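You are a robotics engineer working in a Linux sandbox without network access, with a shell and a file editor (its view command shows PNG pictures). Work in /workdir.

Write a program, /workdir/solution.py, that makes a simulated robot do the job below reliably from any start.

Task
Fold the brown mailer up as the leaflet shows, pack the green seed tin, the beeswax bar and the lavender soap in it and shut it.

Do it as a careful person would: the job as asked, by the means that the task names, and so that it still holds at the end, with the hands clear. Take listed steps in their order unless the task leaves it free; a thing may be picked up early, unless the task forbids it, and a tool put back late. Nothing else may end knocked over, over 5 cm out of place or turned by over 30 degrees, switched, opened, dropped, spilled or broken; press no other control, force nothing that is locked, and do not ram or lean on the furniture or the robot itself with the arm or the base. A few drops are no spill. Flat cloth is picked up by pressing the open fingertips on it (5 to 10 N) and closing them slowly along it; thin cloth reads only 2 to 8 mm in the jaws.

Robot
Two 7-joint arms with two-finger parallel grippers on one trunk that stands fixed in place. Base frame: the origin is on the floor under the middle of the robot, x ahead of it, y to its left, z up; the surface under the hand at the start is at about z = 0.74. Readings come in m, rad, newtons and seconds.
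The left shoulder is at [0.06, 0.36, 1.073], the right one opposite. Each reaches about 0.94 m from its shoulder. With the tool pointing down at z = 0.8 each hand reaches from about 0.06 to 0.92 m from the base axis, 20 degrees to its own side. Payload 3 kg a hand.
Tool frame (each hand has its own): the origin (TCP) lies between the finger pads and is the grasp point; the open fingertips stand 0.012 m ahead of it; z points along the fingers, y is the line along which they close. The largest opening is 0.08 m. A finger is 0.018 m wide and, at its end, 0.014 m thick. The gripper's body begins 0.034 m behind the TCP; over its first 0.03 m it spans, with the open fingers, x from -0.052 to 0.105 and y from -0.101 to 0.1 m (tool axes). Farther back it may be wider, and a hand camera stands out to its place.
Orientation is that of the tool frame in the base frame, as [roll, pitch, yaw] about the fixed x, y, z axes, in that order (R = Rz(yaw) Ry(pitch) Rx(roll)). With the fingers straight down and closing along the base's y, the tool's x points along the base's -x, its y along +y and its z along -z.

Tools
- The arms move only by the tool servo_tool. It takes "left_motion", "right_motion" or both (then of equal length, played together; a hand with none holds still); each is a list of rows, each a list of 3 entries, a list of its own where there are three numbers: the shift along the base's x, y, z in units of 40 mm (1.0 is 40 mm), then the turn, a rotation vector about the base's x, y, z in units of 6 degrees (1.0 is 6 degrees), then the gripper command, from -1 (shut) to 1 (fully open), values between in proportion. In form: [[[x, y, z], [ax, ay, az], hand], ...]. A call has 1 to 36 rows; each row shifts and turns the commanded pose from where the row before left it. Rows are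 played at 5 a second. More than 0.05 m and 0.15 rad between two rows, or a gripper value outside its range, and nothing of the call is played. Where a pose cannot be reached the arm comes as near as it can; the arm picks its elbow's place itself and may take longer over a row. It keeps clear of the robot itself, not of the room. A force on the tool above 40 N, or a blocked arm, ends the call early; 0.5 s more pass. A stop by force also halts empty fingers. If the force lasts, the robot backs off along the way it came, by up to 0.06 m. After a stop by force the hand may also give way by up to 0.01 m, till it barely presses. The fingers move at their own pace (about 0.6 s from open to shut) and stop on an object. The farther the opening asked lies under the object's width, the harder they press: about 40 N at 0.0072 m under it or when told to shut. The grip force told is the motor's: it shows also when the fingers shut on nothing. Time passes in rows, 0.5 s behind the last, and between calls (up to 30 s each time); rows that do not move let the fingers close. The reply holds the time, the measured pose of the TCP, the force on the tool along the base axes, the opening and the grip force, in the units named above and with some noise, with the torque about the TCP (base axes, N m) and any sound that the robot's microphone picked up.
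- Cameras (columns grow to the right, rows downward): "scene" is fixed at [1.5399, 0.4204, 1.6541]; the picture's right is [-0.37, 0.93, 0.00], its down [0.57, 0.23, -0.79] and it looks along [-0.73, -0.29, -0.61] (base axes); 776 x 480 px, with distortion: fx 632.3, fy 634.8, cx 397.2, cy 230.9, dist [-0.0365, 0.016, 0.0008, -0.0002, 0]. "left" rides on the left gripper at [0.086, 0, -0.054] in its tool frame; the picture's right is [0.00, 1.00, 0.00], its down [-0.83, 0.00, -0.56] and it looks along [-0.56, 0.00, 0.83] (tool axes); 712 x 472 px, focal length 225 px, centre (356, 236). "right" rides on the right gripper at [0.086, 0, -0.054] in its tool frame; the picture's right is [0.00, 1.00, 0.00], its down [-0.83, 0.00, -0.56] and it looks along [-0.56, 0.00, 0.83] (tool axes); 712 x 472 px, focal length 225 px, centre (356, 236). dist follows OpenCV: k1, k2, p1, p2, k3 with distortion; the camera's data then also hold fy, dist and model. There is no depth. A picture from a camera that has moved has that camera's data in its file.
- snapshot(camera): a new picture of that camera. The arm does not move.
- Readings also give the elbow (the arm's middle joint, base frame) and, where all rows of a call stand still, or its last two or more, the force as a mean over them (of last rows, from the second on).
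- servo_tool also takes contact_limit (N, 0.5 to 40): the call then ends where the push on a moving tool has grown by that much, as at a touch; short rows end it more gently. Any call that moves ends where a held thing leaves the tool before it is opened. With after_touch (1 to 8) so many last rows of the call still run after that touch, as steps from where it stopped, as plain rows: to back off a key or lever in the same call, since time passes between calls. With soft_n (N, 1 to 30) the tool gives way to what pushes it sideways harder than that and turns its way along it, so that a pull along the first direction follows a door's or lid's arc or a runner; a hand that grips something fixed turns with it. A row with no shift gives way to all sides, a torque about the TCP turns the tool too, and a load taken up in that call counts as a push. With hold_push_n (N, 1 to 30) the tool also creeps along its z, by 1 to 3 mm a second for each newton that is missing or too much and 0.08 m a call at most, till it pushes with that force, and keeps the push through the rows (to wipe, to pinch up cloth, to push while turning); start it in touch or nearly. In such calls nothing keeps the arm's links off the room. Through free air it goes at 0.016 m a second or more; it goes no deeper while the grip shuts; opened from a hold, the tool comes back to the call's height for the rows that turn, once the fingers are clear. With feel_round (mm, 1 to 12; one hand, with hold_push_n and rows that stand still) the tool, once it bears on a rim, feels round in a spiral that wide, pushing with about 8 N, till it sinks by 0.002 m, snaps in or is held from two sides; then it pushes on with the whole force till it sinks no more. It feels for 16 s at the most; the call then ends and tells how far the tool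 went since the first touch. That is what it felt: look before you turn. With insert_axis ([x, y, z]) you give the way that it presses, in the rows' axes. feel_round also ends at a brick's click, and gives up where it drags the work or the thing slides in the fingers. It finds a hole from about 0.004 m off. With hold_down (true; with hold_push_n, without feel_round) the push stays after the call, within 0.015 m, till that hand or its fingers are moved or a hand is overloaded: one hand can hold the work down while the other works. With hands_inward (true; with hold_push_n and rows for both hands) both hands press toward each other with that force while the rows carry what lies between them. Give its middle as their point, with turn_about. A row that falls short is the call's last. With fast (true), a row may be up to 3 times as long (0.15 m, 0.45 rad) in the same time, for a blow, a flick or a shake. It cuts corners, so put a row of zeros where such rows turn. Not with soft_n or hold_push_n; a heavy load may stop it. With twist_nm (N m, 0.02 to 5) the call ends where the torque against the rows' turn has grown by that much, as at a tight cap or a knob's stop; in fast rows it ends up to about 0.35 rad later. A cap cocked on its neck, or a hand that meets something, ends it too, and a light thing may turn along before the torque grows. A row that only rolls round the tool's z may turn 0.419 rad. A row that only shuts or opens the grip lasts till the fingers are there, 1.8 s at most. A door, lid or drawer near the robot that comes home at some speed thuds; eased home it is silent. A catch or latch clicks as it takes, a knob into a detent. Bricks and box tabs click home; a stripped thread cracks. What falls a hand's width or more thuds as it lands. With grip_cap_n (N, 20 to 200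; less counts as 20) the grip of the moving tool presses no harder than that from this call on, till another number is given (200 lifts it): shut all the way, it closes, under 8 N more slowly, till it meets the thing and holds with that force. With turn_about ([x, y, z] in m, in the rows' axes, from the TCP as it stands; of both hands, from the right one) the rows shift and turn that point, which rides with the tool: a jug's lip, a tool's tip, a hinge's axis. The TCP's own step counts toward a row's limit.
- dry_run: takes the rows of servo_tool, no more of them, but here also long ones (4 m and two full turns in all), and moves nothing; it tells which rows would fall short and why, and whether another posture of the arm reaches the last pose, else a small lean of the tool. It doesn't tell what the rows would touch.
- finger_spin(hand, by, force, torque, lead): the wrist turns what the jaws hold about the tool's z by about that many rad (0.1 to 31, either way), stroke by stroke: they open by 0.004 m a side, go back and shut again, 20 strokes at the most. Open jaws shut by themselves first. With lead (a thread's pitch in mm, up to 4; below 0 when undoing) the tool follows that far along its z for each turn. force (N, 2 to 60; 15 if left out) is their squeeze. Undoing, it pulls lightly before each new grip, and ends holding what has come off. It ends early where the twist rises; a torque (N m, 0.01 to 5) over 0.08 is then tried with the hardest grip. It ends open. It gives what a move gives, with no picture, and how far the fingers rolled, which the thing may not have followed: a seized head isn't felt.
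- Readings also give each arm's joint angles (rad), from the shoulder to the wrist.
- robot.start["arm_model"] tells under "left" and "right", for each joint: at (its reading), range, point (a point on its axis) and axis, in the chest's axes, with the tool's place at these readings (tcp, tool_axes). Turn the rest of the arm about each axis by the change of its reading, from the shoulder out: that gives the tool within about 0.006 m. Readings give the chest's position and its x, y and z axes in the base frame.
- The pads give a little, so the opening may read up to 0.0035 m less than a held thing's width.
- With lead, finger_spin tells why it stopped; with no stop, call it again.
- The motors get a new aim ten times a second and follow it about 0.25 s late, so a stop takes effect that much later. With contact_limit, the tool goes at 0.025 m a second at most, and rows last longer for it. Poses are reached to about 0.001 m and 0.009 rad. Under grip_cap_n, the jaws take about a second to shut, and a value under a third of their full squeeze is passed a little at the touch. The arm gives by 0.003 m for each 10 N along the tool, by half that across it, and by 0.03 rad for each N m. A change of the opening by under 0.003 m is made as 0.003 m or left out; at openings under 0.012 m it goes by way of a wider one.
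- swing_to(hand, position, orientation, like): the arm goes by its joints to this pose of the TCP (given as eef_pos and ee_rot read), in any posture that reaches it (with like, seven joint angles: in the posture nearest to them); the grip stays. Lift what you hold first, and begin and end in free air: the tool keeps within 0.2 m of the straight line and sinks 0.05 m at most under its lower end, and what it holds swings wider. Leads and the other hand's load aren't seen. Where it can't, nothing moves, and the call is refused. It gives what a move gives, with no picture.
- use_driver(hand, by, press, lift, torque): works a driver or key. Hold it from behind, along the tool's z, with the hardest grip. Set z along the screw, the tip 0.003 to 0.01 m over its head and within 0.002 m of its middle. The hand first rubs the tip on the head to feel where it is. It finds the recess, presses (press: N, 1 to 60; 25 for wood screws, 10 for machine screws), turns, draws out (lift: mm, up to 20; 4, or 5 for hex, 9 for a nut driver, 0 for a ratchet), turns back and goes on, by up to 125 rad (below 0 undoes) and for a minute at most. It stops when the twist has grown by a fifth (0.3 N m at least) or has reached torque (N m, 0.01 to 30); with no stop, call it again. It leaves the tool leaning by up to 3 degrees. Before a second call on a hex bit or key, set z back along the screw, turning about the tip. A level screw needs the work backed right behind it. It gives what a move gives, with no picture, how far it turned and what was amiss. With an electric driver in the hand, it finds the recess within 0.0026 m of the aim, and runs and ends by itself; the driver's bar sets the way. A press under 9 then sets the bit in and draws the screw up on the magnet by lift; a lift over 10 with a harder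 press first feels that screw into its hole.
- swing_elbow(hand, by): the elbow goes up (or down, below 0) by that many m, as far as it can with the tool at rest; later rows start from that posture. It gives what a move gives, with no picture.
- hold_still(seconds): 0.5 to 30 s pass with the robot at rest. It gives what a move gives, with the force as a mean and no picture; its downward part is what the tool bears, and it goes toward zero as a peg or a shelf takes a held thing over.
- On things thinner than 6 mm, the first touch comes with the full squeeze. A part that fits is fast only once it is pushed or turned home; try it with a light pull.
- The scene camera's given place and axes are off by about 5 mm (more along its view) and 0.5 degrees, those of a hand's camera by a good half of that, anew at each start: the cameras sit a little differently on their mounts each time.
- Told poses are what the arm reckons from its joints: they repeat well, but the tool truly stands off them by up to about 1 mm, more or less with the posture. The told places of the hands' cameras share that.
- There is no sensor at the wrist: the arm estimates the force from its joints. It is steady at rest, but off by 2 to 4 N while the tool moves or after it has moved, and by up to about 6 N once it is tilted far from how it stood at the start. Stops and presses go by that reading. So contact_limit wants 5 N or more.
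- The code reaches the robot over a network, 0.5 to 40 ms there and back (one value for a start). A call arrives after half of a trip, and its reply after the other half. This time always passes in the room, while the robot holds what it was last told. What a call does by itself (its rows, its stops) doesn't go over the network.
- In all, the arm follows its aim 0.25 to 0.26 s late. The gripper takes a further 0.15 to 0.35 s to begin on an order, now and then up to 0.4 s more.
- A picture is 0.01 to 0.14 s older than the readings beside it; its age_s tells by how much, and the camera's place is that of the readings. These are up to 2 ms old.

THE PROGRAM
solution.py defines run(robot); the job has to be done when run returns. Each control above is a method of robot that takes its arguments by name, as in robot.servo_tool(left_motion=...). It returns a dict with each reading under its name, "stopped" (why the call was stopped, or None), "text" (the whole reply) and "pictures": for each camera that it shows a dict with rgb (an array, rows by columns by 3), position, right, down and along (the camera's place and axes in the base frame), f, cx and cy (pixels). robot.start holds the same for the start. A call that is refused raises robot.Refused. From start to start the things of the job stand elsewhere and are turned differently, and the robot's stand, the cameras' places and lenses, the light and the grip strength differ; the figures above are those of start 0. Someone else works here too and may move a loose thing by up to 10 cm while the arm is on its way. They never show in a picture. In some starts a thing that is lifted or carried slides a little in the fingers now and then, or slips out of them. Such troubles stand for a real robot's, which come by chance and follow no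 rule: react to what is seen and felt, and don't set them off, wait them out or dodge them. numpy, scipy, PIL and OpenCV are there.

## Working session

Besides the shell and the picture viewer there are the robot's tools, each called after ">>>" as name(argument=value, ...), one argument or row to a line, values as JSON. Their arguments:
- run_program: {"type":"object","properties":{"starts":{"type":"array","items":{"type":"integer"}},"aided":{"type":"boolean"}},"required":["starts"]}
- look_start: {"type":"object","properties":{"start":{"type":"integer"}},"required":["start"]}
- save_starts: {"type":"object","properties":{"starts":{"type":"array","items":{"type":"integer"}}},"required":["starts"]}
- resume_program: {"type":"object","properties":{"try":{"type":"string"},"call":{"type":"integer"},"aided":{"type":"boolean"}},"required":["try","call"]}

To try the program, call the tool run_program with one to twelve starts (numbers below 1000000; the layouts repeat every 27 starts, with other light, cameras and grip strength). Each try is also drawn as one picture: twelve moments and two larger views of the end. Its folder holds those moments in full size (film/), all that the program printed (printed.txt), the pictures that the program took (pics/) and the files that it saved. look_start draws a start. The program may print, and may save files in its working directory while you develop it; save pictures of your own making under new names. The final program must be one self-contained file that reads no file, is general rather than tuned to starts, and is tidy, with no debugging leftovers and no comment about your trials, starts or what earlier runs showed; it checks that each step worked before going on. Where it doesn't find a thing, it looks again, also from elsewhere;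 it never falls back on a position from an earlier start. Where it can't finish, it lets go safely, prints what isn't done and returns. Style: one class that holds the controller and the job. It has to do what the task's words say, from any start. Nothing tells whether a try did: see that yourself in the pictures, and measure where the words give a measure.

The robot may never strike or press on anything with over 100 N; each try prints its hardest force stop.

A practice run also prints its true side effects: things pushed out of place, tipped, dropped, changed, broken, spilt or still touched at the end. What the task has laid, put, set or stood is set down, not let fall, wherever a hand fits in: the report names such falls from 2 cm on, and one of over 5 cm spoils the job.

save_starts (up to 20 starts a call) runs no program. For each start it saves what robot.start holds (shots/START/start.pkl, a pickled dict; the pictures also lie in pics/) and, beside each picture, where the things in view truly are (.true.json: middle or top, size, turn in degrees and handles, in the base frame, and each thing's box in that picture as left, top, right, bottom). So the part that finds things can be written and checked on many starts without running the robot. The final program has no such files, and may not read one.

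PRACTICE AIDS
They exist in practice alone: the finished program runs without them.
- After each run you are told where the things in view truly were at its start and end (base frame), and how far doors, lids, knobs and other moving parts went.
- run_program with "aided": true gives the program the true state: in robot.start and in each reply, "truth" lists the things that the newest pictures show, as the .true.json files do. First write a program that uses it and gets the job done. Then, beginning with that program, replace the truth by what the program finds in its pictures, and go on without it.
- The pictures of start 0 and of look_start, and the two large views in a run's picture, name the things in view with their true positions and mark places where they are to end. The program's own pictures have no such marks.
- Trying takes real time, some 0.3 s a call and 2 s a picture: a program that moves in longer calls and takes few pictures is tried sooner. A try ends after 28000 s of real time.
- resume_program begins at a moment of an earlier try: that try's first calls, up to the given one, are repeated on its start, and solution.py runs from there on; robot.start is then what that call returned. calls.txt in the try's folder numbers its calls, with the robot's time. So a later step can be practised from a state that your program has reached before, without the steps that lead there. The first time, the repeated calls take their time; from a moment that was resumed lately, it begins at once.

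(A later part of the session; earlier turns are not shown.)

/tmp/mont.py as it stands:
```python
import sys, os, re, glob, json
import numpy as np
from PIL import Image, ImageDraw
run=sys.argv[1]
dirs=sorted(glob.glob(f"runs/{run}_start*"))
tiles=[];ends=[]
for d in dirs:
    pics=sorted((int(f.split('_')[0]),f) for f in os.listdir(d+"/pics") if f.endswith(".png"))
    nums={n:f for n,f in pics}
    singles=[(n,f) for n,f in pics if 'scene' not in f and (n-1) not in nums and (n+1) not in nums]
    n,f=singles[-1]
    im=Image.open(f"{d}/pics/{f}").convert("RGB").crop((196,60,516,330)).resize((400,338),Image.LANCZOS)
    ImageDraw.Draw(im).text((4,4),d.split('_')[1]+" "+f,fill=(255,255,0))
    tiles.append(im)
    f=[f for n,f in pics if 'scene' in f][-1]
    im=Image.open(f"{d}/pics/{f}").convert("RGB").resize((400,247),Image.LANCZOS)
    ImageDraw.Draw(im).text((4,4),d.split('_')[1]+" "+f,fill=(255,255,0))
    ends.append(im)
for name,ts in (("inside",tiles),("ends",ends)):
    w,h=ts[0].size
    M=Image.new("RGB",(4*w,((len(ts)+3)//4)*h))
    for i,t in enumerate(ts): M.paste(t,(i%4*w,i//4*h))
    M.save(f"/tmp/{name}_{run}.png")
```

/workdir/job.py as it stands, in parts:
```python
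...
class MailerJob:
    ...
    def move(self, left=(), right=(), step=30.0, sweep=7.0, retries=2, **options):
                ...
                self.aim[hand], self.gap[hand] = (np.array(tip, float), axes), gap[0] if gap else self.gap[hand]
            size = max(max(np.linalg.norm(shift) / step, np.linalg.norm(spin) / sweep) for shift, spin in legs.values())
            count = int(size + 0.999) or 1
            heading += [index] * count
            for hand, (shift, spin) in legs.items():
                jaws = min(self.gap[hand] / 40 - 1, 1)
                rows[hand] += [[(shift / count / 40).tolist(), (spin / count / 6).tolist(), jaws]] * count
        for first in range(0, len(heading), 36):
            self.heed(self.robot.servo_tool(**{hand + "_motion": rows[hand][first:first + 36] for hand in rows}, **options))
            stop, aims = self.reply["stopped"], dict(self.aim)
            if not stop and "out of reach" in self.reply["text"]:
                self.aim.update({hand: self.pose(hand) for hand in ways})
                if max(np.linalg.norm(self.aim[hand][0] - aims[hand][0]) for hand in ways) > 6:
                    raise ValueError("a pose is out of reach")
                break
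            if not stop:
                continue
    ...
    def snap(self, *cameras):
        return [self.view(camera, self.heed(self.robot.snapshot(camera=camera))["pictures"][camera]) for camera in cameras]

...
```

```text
truly, parts that move: brown mailer right inner wall turns from 90 (shut) to 0 (open) degrees: -0 at the start, -0 to 108.8 on the way, 90.5 at the end; brown mailer right front ear turns from 90 (shut) to 0 (open) degrees: -0 at the start, -26.5 to 160.5 on the way, 89.4 at the end; brown mailer right wall top turns from 90 (shut) to 0 (open) degrees: -0 at the start, -0.1 to 99 on the way, 88.8 at the end; brown mailer right outer wall turns from 90 (shut) to 0 (open) degrees: -0 at the start, -0 to 90.6 on the way, 89.5 at the end; brown mailer left lid wing turns from 90 (shut) to 0 (open) degrees: 0 at the start, 0 to 156.8 on the way, 93.5 at the end; brown mailer right back ear turns from 90 (shut) to 0 (open) degrees: 0 at the start, -46.1 to 163.5 on the way, 89.5 at the end; brown mailer lid turns from 90 (shut) to 0 (open) degrees: -0 at the start, -44.1 to 91.5 on the way, 91.5 at the end; brown mailer tuck flap turns from 90 (shut) to 0 (open) degrees: -0 at the start, -4.4 to 117.9 on the way, 88 at the end
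The mailer is folded, packed and shut.

start 137: the program ran to its end; ended at 1058 s after 639 calls; force stops 0; side effects: none; picture: runs/094_start137/film.png
truly, at the start (base frame, m): brown mailer middle [0.541, 0.11, 0.741], turned 174.0 degrees; green seed tin middle [0.789, -0.007, 0.748], turned -174.0 degrees; brown mailer inside top [0.54, 0.106, 0.743], turned 174.0 degrees; beeswax bar middle [0.888, 0.148, 0.748], turned 100.0 degrees; lavender soap middle [0.35, -0.038, 0.749], turned -101.0 degrees; mailer leaflet middle [0.503, -0.322, 0.873], turned -172.0 degrees; brown mailer tuck flap middle [0.515, -0.124, 0.741], turned to -0.0 degrees (shut 90.0, open 0.0); brown mailer left lid wing middle [0.626, -0.061, 0.741], turned to 0.0 degrees (shut 90.0, open 0.0); brown mailer lid middle [0.523, -0.049, 0.741], turned to -0.0 degrees (shut 90.0, open 0.0); brown mailer right front ear middle [0.438, 0.2, 0.741], turned to -0.0 degrees (shut 90.0, open 0.0); brown mailer front wall middle [0.55, 0.189, 0.741], turned to 0.0 degrees (shut 90.0, open 0.0); brown mailer left back ear middle [0.644, 0.019, 0.741], turned to 0.0 degrees (shut 90.0, open 0.0); brown mailer right lid wing middle [0.421, -0.038, 0.741], turned to 0.0 degrees (shut 90.0, open 0.0); brown mailer right outer wall middle [0.419, 0.123, 0.741], turned to -0.0 degrees (shut 90.0, open 0.0); brown mailer right wall top middle [0.387, 0.126, 0.741], turned to -0.0 degrees (shut 90.0, open 0.0); brown mailer back wall middle [0.532, 0.029, 0.741], turned to -0.0 degrees (shut 90.0, open 0.0)
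truly, at the end (base frame, m): brown mailer middle [0.562, 0.084, 0.741], turned -1.0 degrees; mailer leaflet middle [0.503, -0.322, 0.873], turned -172.0 degrees; brown mailer left wall top middle [0.472, 0.085, 0.799], turned to 90.9 degrees (shut 90.0, open 0.0); brown mailer back wall middle [0.563, 0.135, 0.771], turned to 90.7 degrees (shut 90.0, open 0.0); brown mailer front wall middle [0.562, 0.032, 0.77], turned to 89.3 degrees (shut 90.0, open 0.0); brown mailer lid middle [0.562, 0.085, 0.798], turned to 91.5 degrees (shut 90.0, open 0.0); brown mailer tuck flap middle [0.562, 0.036, 0.77], turned to 88.0 degrees (shut 90.0, open 0.0); brown mailer left lid wing middle [0.482, 0.086, 0.777], turned to 94.1 degrees (shut 90.0, open 0.0); brown mailer left outer wall middle [0.469, 0.085, 0.771], turned to 89.5 degrees (shut 90.0, open 0.0); brown mailer right wall top middle [0.653, 0.083, 0.8], turned to 89.1 degrees (shut 90.0, open 0.0); brown mailer right inner wall middle [0.649, 0.083, 0.771], turned to 90.1 degrees (shut 90.0, open 0.0); brown mailer right outer wall middle [0.656, 0.083, 0.771], turned to 89.5 degrees (shut 90.0, open 0.0)
truly, parts that move: brown mailer tuck flap turns from 90 (shut) to 0 (open) degrees: -0 at the start, -1.1 to 115.4 on the way, 88 at the end; brown mailer left lid wing turns from 90 (shut) to 0 (open) degrees: 0 at the start, -0.1 to 158.6 on the way, 94.1 at the end; brown mailer lid turns from 90 (shut) to 0 (open) degrees: -0 at the start, -44.6 to 91.5 on the way, 91.5 at the end; brown mailer right front ear turns from 90 (shut) to 0 (open) degrees: -0 at the start, -19.3 to 163.9 on the way, 89.4 at the end; brown mailer front wall turns from 90 (shut) to 0 (open) degrees: 0 at the start, 0 to 144.9 on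 the way, 89.3 at the end; brown mailer left back ear turns from 90 (shut) to 0 (open) degrees: 0 at the start, -38.2 to 162.9 on the way, 89.5 at the end; brown mailer right lid wing turns from 90 (shut) to 0 (open) degrees: 0 at the start, -1.1 to 156.5 on the way, 93.1 at the end; brown mailer right outer wall turns from 90 (shut) to 0 (open) degrees: -0 at the start, -0 to 90.6 on the way, 89.5 at the end
The mailer is folded, packed and shut.

start 138: the program ran to its end; ended at 1075 s after 628 calls; force stops 1, the hardest at 40 N; side effects: none; picture: runs/094_start138/film.png
truly, at the start (base frame, m): brown mailer middle [0.541, -0.034, 0.741], turned -46.0 degrees; green seed tin middle [0.839, 0.044, 0.748], turned 88.0 degrees; brown mailer inside top [0.544, -0.032, 0.743], turned -46.0 degrees; beeswax bar middle [0.805, -0.041, 0.748], turned -89.0 degrees; lavender soap middle [0.287, -0.095, 0.749], turned 170.0 degrees; mailer leaflet middle [0.562, -0.351, 0.873], turned -178.0 degrees; brown mailer left lid wing middle [0.585, 0.151, 0.741], turned to 0.0 degrees (shut 90.0, open 0.0); brown mailer left back ear middle [0.521, 0.102, 0.741], turned to 0.0 degrees (shut 90.0, open 0.0); brown mailer lid middle [0.656, 0.076, 0.741], turned to -0.0 degrees (shut 90.0, open 0.0); brown mailer tuck flap middle [0.711, 0.128, 0.741], turned to -0.0 degrees (shut 90.0, open 0.0); brown mailer back wall middle [0.6, 0.022, 0.741], turned to -0.0 degrees (shut 90.0, open 0.0); brown mailer left outer wall middle [0.457, 0.054, 0.741], turned to -0.0 degrees (shut 90.0, open 0.0); brown mailer left wall top middle [0.434, 0.077, 0.741], turned to -0.0 degrees (shut 90.0, open 0.0); brown mailer left inner wall middle [0.412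, 0.1, 0.741], turned to -0.0 degrees (shut 90.0, open 0.0); brown mailer right front ear middle [0.562, -0.17, 0.741], turned to -0.0 degrees (shut 90.0, open 0.0); brown mailer right lid wing middle [0.728, 0.002, 0.741], turned to 0.0 degrees (shut 90.0, open 0.0)
truly, at the end (base frame, m): brown mailer middle [0.562, 0.087, 0.741], turned 0.0 degrees; brown mailer left wall top middle [0.471, 0.087, 0.799], turned to 91.2 degrees (shut 90.0, open 0.0); mailer leaflet middle [0.562, -0.351, 0.873], turned -178.0 degrees; brown mailer back wall middle [0.562, 0.138, 0.771], turned to 90.7 degrees (shut 90.0, open 0.0); brown mailer lid middle [0.562, 0.088, 0.798], turned to 91.5 degrees (shut 90.0, open 0.0); brown mailer front wall middle [0.562, 0.035, 0.77], turned to 89.4 degrees (shut 90.0, open 0.0); brown mailer tuck flap middle [0.562, 0.039, 0.77], turned to 88.0 degrees (shut 90.0, open 0.0); brown mailer left inner wall middle [0.475, 0.087, 0.771], turned to 88.1 degrees (shut 90.0, open 0.0); brown mailer left outer wall middle [0.468, 0.087, 0.771], turned to 89.5 degrees (shut 90.0, open 0.0); brown mailer right wall top middle [0.652, 0.088, 0.8], turned to 87.9 degrees (shut 90.0, open 0.0); brown mailer right lid wing middle [0.643, 0.089, 0.777], turned to 92.6 degrees (shut 90.0, open 0.0); brown mailer right inner wall middle [0.648, 0.087, 0.772], turned to 91.4 degrees (shut 90.0, open 0.0); brown mailer right outer wall middle [0.655, 0.088, 0.771], turned to 89.5 degrees (shut 90.0, open 0.0)
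truly, parts that move: brown mailer left lid wing turns from 90 (shut) to 0 (open) degrees: 0 at the start, 0 to 157.1 on the way, 93.7 at the end; brown mailer left back ear turns from 90 (shut) to 0 (open) degrees: 0 at the start, -38.4 to 161.6 on the way, 89.5 at the end; brown mailer lid turns from 90 (shut) to 0 (open) degrees: -0 at the start, -51.3 to 91.5 on the way, 91.5 at the end; brown mailer tuck flap turns from 90 (shut) to 0 (open) degrees: -0 at the start, -0.5 to 115.7 on the way, 88 at the end; brown mailer back wall turns from 90 (shut) to 0 (open) degrees: -0 at the start, -0 to 150.6 on the way, 90.7 at the end; brown mailer left outer wall turns from 90 (shut) to 0 (open) degrees: -0 at the start, -0 to 90.7 on the way, 89.5 at the end; brown mailer left wall top turns from 90 (shut) to 0 (open) degrees: -0 at the start, -0 to 94.2 on the way, 91.2 at the end; brown mailer left inner wall turns from 90 (shut) to 0 (open) degrees: -0 at the start, -0 to 107.4 on the way, 88.1 at the end
locking the right wall: the right hand is held back
The mailer is folded, packed and shut.

start 139: the program ran to its end; ended at 1079 s after 649 calls; force stops 0; side effects: none; picture: runs/094_start139/film.png
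truly, at the start (base frame, m): brown mailer middle [0.632, 0.202, 0.741], turned -95.0 degrees; green seed tin middle [0.825, 0.456, 0.748], turned -132.0 degrees; brown mailer inside top [0.636, 0.201, 0.743], turned -95.0 degrees; beeswax bar middle [0.713, 0.502, 0.748], turned 57.0 degrees; lavender soap middle [0.784, -0.059, 0.749], turned -104.0 degrees; brown mailer right inner wall middle [0.617, 0.016, 0.741], turned to -0.0 degrees (shut 90.0, open 0.0); brown mailer right front ear middle [0.544, 0.096, 0.741], turned to -0.0 degrees (shut 90.0, open 0.0); brown mailer right wall top middle [0.619, 0.047, 0.741], turned to -0.0 degrees (shut 90.0, open 0.0); brown mailer left front ear middle [0.562, 0.32, 0.741], turned to -0.0 degrees (shut 90.0, open 0.0); brown mailer right outer wall middle [0.622, 0.079, 0.741], turned to -0.0 degrees (shut 90.0, open 0.0); brown mailer left wall top middle [0.644, 0.356, 0.741], turned to -0.0 degrees (shut 90.0, open 0.0); brown mailer left inner wall middle [0.647, 0.387, 0.741], turned to -0.0 degrees (shut 90.0, open 0.0); brown mailer left outer wall middle [0.642, 0.324, 0.741], turned to -0.0 degrees (shut 90.0, open 0.0); brown mailer front wall middle [0.552, 0.208, 0.741], turned to 0.0 degrees (shut 90.0, open 0.0); brown mailer right back ear middle [0.701, 0.083, 0.741], turned to 0.0 degrees (shut 90.0, open 0.0); brass wing nut middle [0.628, 0.585, 0.764], turned -90.0 degrees
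truly, at the end (base frame, m): brown mailer left wall top middle [0.568, 0.021, 0.8], turned to 88.2 degrees (shut 90.0, open 0.0); brown mailer left lid wing middle [0.578, 0.022, 0.777], turned to 94.8 degrees (shut 90.0, open 0.0); brown mailer back wall middle [0.658, 0.071, 0.771], turned to 90.7 degrees (shut 90.0, open 0.0); brown mailer left outer wall middle [0.564, 0.021, 0.771], turned to 89.5 degrees (shut 90.0, open 0.0); brown mailer left inner wall middle [0.572, 0.021, 0.772], turned to 91.0 degrees (shut 90.0, open 0.0); brown mailer front wall middle [0.658, -0.032, 0.77], turned to 89.4 degrees (shut 90.0, open 0.0); brown mailer lid middle [0.658, 0.021, 0.798], turned to 91.5 degrees (shut 90.0, open 0.0); brown mailer tuck flap middle [0.658, -0.029, 0.77], turned to 88.0 degrees (shut 90.0, open 0.0); brown mailer right wall top middle [0.748, 0.02, 0.8], turned to 88.6 degrees (shut 90.0, open 0.0); brown mailer right inner wall middle [0.744, 0.02, 0.771], turned to 90.6 degrees (shut 90.0, open 0.0); brown mailer right outer wall middle [0.752, 0.02, 0.771], turned to 89.5 degrees (shut 90.0, open 0.0)
truly, parts that move: brown mailer right inner wall turns from 90 (shut) to 0 (open) degrees: -0 at the start, -0 to 108.5 on the way, 90.6 at the end; brown mailer right front ear turns from 90 (shut) to 0 (open) degrees: -0 at the start, -19.5 to 163.1 on the way, 89.4 at the end; brown mailer right wall top turns from 90 (shut) to 0 (open) degrees: -0 at the start, -0 to 98.9 on the way, 88.6 at the end; brown mailer left front ear turns from 90 (shut) to 0 (open) degrees: -0 at the start, -19.5 to 160.6 on the way, 89.4 at the end; brown mailer right outer wall turns from 90 (shut) to 0 (open) degrees: -0 at the start, -0 to 90.6 on the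 way, 89.5 at the end; brown mailer left wall top turns from 90 (shut) to 0 (open) degrees: -0 at the start, -0.9 to 90.7 on the way, 88.2 at the end; brown mailer left inner wall turns from 90 (shut) to 0 (open) degrees: -0 at the start, -0.4 to 108.3 on the way, 91 at the end; brown mailer left outer wall turns from 90 (shut) to 0 (open) degrees: -0 at the start, -0 to 91.3 on the way, 89.5 at the end
The mailer is folded, packed and shut.

start 140: the program ran to its end; ended at 1132 s after 678 calls; force stops 1, the hardest at 40 N; side effects: none; picture: runs/094_start140/film.png
truly, at the start (base frame, m): brown mailer middle [0.7, 0.003, 0.741], turned 104.0 degrees; green seed tin middle [0.863, 0.087, 0.748], turned -116.0 degrees; brown mailer inside top [0.696, 0.002, 0.743], turned 104.0 degrees; beeswax bar middle [0.889, -0.113, 0.748], turned -174.0 degrees; lavender soap middle [0.322, 0.147, 0.749], turned 72.0 degrees; brown mailer right inner wall middle [0.654, 0.184, 0.741], turned to -0.0 degrees (shut 90.0, open 0.0); brown mailer right wall top middle [0.662, 0.153, 0.741], turned to -0.0 degrees (shut 90.0, open 0.0); brown mailer right back ear middle [0.595, 0.093, 0.741], turned to 0.0 degrees (shut 90.0, open 0.0); brown mailer right outer wall middle [0.67, 0.122, 0.741], turned to -0.0 degrees (shut 90.0, open 0.0); brown mailer right lid wing middle [0.519, 0.064, 0.741], turned to 0.0 degrees (shut 90.0, open 0.0); mailer leaflet middle [0.519, -0.369, 0.873], turned -179.0 degrees; brown mailer left lid wing middle [0.57, -0.136, 0.741], turned to 0.0 degrees (shut 90.0, open 0.0); brown mailer right front ear middle [0.749, 0.131, 0.741], turned to -0.0 degrees (shut 90.0, open 0.0); brown mailer left back ear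 middle [0.65, -0.125, 0.741], turned to 0.0 degrees (shut 90.0, open 0.0); brown mailer back wall middle [0.621, -0.017, 0.741], turned to -0.0 degrees (shut 90.0, open 0.0); brown mailer lid middle [0.545, -0.036, 0.741], turned to -0.0 degrees (shut 90.0, open 0.0)
truly, at the end (base frame, m): brown mailer middle [0.56, 0.075, 0.741], turned -1.0 degrees; mailer leaflet middle [0.519, -0.369, 0.873], turned -179.0 degrees; brown mailer left wall top middle [0.47, 0.076, 0.799], turned to 92.5 degrees (shut 90.0, open 0.0); brown mailer back wall middle [0.561, 0.126, 0.771], turned to 90.4 degrees (shut 90.0, open 0.0); brown mailer front wall middle [0.56, 0.023, 0.77], turned to 89.3 degrees (shut 90.0, open 0.0); brown mailer tuck flap middle [0.56, 0.026, 0.771], turned to 88.0 degrees (shut 90.0, open 0.0); brown mailer lid middle [0.56, 0.076, 0.798], turned to 91.5 degrees (shut 90.0, open 0.0); brown mailer left lid wing middle [0.479, 0.077, 0.777], turned to 90.7 degrees (shut 90.0, open 0.0); brown mailer left inner wall middle [0.474, 0.076, 0.771], turned to 86.8 degrees (shut 90.0, open 0.0); brown mailer left outer wall middle [0.467, 0.076, 0.771], turned to 89.5 degrees (shut 90.0, open 0.0); brown mailer right wall top middle [0.65, 0.074, 0.799], turned to 92.1 degrees (shut 90.0, open 0.0); brown mailer right lid wing middle [0.642, 0.075, 0.777], turned to 91.9 degrees (shut 90.0, open 0.0); brown mailer right inner wall middle [0.647, 0.074, 0.771], turned to 87.2 degrees (shut 90.0, open 0.0); brown mailer right outer wall middle [0.654, 0.074, 0.771], turned to 89.5 degrees (shut 90.0, open 0.0)
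truly, parts that move: brown mailer right inner wall turns from 90 (shut) to 0 (open) degrees: -0 at the start, -0 to 110.1 on the way, 87.2 at the end; brown mailer right wall top turns from 90 (shut) to 0 (open) degrees: -0 at the start, -0 to 98.9 on the way, 92.1 at the end; brown mailer right back ear turns from 90 (shut) to 0 (open) degrees: 0 at the start, -43.2 to 164.3 on the way, 89.5 at the end; brown mailer right outer wall turns from 90 (shut) to 0 (open) degrees: -0 at the start, -0 to 90.7 on the way, 89.5 at the end; brown mailer right lid wing turns from 90 (shut) to 0 (open) degrees: 0 at the start, -1 to 154.4 on the way, 91.9 at the end; brown mailer left lid wing turns from 90 (shut) to 0 (open) degrees: 0 at the start, 0 to 152.5 on the way, 90.7 at the end; brown mailer right front ear turns from 90 (shut) to 0 (open) degrees: -0 at the start, -20.6 to 164 on the way, 89.4 at the end; brown mailer left back ear turns from 90 (shut) to 0 (open) degrees: 0 at the start, -43.2 to 162.4 on the way, 89.4 at the end
making room: the beeswax bar slipped out of the jaws
making room: the beeswax bar slipped out of the jaws
The mailer is folded, packed and shut.

start 141: the program ran to its end; ended at 1145 s after 693 calls; force stops 0; side effects: none; picture: runs/094_start141/film.png
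truly, at the start (base frame, m): brown mailer middle [0.602, 0.033, 0.741], turned -178.0 degrees; green seed tin middle [0.805, -0.104, 0.748], turned -56.0 degrees; brown mailer inside top [0.602, 0.029, 0.743], turned -178.0 degrees; beeswax bar middle [0.908, 0.118, 0.748], turned -7.0 degrees; lavender soap middle [0.316, 0.066, 0.749], turned -48.0 degrees; brown mailer right lid wing middle [0.505, -0.13, 0.741], turned to 0.0 degrees (shut 90.0, open 0.0); mailer leaflet middle [0.666, -0.342, 0.873], turned -178.0 degrees; brown mailer lid middle [0.608, -0.126, 0.741], turned to -0.0 degrees (shut 90.0, open 0.0); brown mailer tuck flap middle [0.611, -0.201, 0.741], turned to -0.0 degrees (shut 90.0, open 0.0); brown mailer right back ear middle [0.493, -0.05, 0.741], turned to 0.0 degrees (shut 90.0, open 0.0); brown mailer back wall middle [0.605, -0.047, 0.741], turned to -0.0 degrees (shut 90.0, open 0.0); brown mailer front wall middle [0.599, 0.113, 0.741], turned to 0.0 degrees (shut 90.0, open 0.0); brown mailer right front ear middle [0.487, 0.108, 0.741], turned to -0.0 degrees (shut 90.0, open 0.0); brown mailer right outer wall middle [0.48, 0.029, 0.741], turned to -0.0 degrees (shut 90.0, open 0.0); brown mailer right wall top middle [0.448, 0.028, 0.741], turned to -0.0 degrees (shut 90.0, open 0.0); brown mailer left lid wing middle [0.711, -0.123, 0.741], turned to 0.0 degrees (shut 90.0, open 0.0)
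truly, at the end (base frame, m): brown mailer middle [0.56, 0.091, 0.741], turned 0.0 degrees; brown mailer left wall top middle [0.469, 0.09, 0.8], turned to 90.4 degrees (shut 90.0, open 0.0); brown mailer back wall middle [0.559, 0.142, 0.771], turned to 90.3 degrees (shut 90.0, open 0.0); brown mailer lid middle [0.56, 0.092, 0.798], turned to 91.5 degrees (shut 90.0, open 0.0); brown mailer front wall middle [0.56, 0.039, 0.77], turned to 89.2 degrees (shut 90.0, open 0.0); brown mailer tuck flap middle [0.56, 0.042, 0.771], turned to 88.0 degrees (shut 90.0, open 0.0); brown mailer left inner wall middle [0.473, 0.091, 0.771], turned to 88.9 degrees (shut 90.0, open 0.0); brown mailer left outer wall middle [0.466, 0.09, 0.771], turned to 89.5 degrees (shut 90.0, open 0.0); brown mailer right wall top middle [0.65, 0.091, 0.799], turned to 90.5 degrees (shut 90.0, open 0.0); mailer leaflet middle [0.666, -0.342, 0.873], turned -178.0 degrees; brown mailer right lid wing middle [0.641, 0.093, 0.777], turned to 92.9 degrees (shut 90.0, open 0.0); brown mailer right inner wall middle [0.646, 0.091, 0.771], turned to 88.8 degrees (shut 90.0, open 0.0); brown mailer right outer wall middle [0.653, 0.091, 0.771], turned to 89.5 degrees (shut 90.0, open 0.0)
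truly, parts that move: brown mailer right lid wing turns from 90 (shut) to 0 (open) degrees: 0 at the start, -0.8 to 156.1 on the way, 92.9 at the end; brown mailer lid turns from 90 (shut) to 0 (open) degrees: -0 at the start, -46.5 to 91.5 on the way, 91.5 at the end; brown mailer tuck flap turns from 90 (shut) to 0 (open) degrees: -0 at the start, -1.2 to 115.8 on the way, 88 at the end; brown mailer right back ear turns from 90 (shut) to 0 (open) degrees: 0 at the start, -44.2 to 161.6 on the way, 89.5 at the end; brown mailer back wall turns from 90 (shut) to 0 (open) degrees: -0 at the start, -0 to 152.1 on the way, 90.3 at the end; brown mailer front wall turns from 90 (shut) to 0 (open) degrees: 0 at the start, 0 to 144.8 on the way, 89.2 at the end; brown mailer right front ear turns from 90 (shut) to 0 (open) degrees: -0 at the start, -19 to 164.2 on the way, 89.4 at the end; brown mailer right outer wall turns from 90 (shut) to 0 (open) degrees: -0 at the start, -0 to 90.6 on the way, 89.5 at the end
packing the lavender soap: stopped (left hand): the held thing left the tool; the commanded pose is now the measured one
The mailer is folded, packed and shut.

start 143: the program ran to its end; ended at 1084 s after 672 calls; force stops 0; side effects: none; picture: runs/094_start143/film.png
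truly, at the start (base frame, m): brown mailer middle [0.523, 0.143, 0.741], turned -135.0 degrees; green seed tin middle [0.846, 0.244, 0.748], turned 173.0 degrees; brown mailer inside top [0.526, 0.14, 0.743], turned -135.0 degrees; beeswax bar middle [0.805, 0.146, 0.748], turned -177.0 degrees; lavender soap middle [0.285, 0.121, 0.749], turned 9.0 degrees; brown mailer right back ear middle [0.499, 0.008, 0.741], turned to 0.0 degrees (shut 90.0, open 0.0); brown mailer right lid wing middle [0.562, -0.043, 0.741], turned to 0.0 degrees (shut 90.0, open 0.0); brown mailer right inner wall middle [0.391, 0.012, 0.741], turned to -0.0 degrees (shut 90.0, open 0.0); brown mailer right wall top middle [0.413, 0.034, 0.741], turned to -0.0 degrees (shut 90.0, open 0.0); brown mailer right outer wall middle [0.436, 0.057, 0.741], turned to -0.0 degrees (shut 90.0, open 0.0); brown mailer left front ear middle [0.547, 0.278, 0.741], turned to -0.0 degrees (shut 90.0, open 0.0); mailer leaflet middle [0.65, -0.26, 0.873], turned 178.0 degrees; brown mailer lid middle [0.635, 0.03, 0.741], turned to -0.0 degrees (shut 90.0, open 0.0); brown mailer front wall middle [0.467, 0.2, 0.741], turned to 0.0 degrees (shut 90.0, open 0.0); brown mailer back wall middle [0.58, 0.086, 0.741], turned to -0.0 degrees (shut 90.0, open 0.0); brown mailer tuck flap middle [0.688, -0.024, 0.741], turned to -0.0 degrees (shut 90.0, open 0.0)
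truly, at the end (base frame, m): brown mailer middle [0.561, 0.117, 0.741], turned 0.0 degrees; mailer leaflet middle [0.65, -0.26, 0.873], turned 178.0 degrees; brown mailer left wall top middle [0.471, 0.118, 0.799], turned to 90.8 degrees (shut 90.0, open 0.0); brown mailer back wall middle [0.561, 0.168, 0.771], turned to 90.4 degrees (shut 90.0, open 0.0); brown mailer lid middle [0.561, 0.118, 0.798], turned to 90.9 degrees (shut 90.0, open 0.0); brown mailer front wall middle [0.561, 0.065, 0.77], turned to 89.2 degrees (shut 90.0, open 0.0); brown mailer tuck flap middle [0.561, 0.068, 0.772], turned to 88.6 degrees (shut 90.0, open 0.0); brown mailer left inner wall middle [0.475, 0.118, 0.771], turned to 88.5 degrees (shut 90.0, open 0.0); brown mailer left outer wall middle [0.467, 0.118, 0.771], turned to 89.5 degrees (shut 90.0, open 0.0); brown mailer right wall top middle [0.651, 0.116, 0.8], turned to 89.7 degrees (shut 90.0, open 0.0); brown mailer right lid wing middle [0.643, 0.118, 0.777], turned to 91.0 degrees (shut 90.0, open 0.0); brown mailer right inner wall middle [0.647, 0.116, 0.771], turned to 89.5 degrees (shut 90.0, open 0.0); brown mailer right outer wall middle [0.655, 0.116, 0.771], turned to 89.5 degrees (shut 90.0, open 0.0)
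truly, parts that move: brown mailer right back ear turns from 90 (shut) to 0 (open) degrees: 0 at the start, -45.7 to 163.1 on the way, 89.4 at the end; brown mailer right lid wing turns from 90 (shut) to 0 (open) degrees: 0 at the start, -1 to 152.9 on the way, 91 at the end; brown mailer right inner wall turns from 90 (shut) to 0 (open) degrees: -0 at the start, -0 to 100 on the way, 89.5 at the end; brown mailer right wall top turns from 90 (shut) to 0 (open) degrees: -0 at the start, -0 to 98.9 on the way, 89.7 at the end; brown mailer right outer wall turns from 90 (shut) to 0 (open) degrees: -0 at the start, -0 to 90.6 on the way, 89.5 at the end; brown mailer left front ear turns from 90 (shut) to 0 (open) degrees: -0 at the start, -18.8 to 160.9 on the way, 89.4 at the end; brown mailer lid turns from 90 (shut) to 0 (open) degrees: -0 at the start, -47.2 to 91 on the way, 90.9 at the end; brown mailer front wall turns from 90 (shut) to 0 (open) degrees: 0 at the start, 0 to 144.8 on the way, 89.2 at the end
packing the lavender soap: stopped in row 4 (right hand): the held thing left the tool; the commanded pose is now the measured one
packing the lavender soap: the lavender soap slipped out of the jaws
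The mailer is folded, packed and shut.
```

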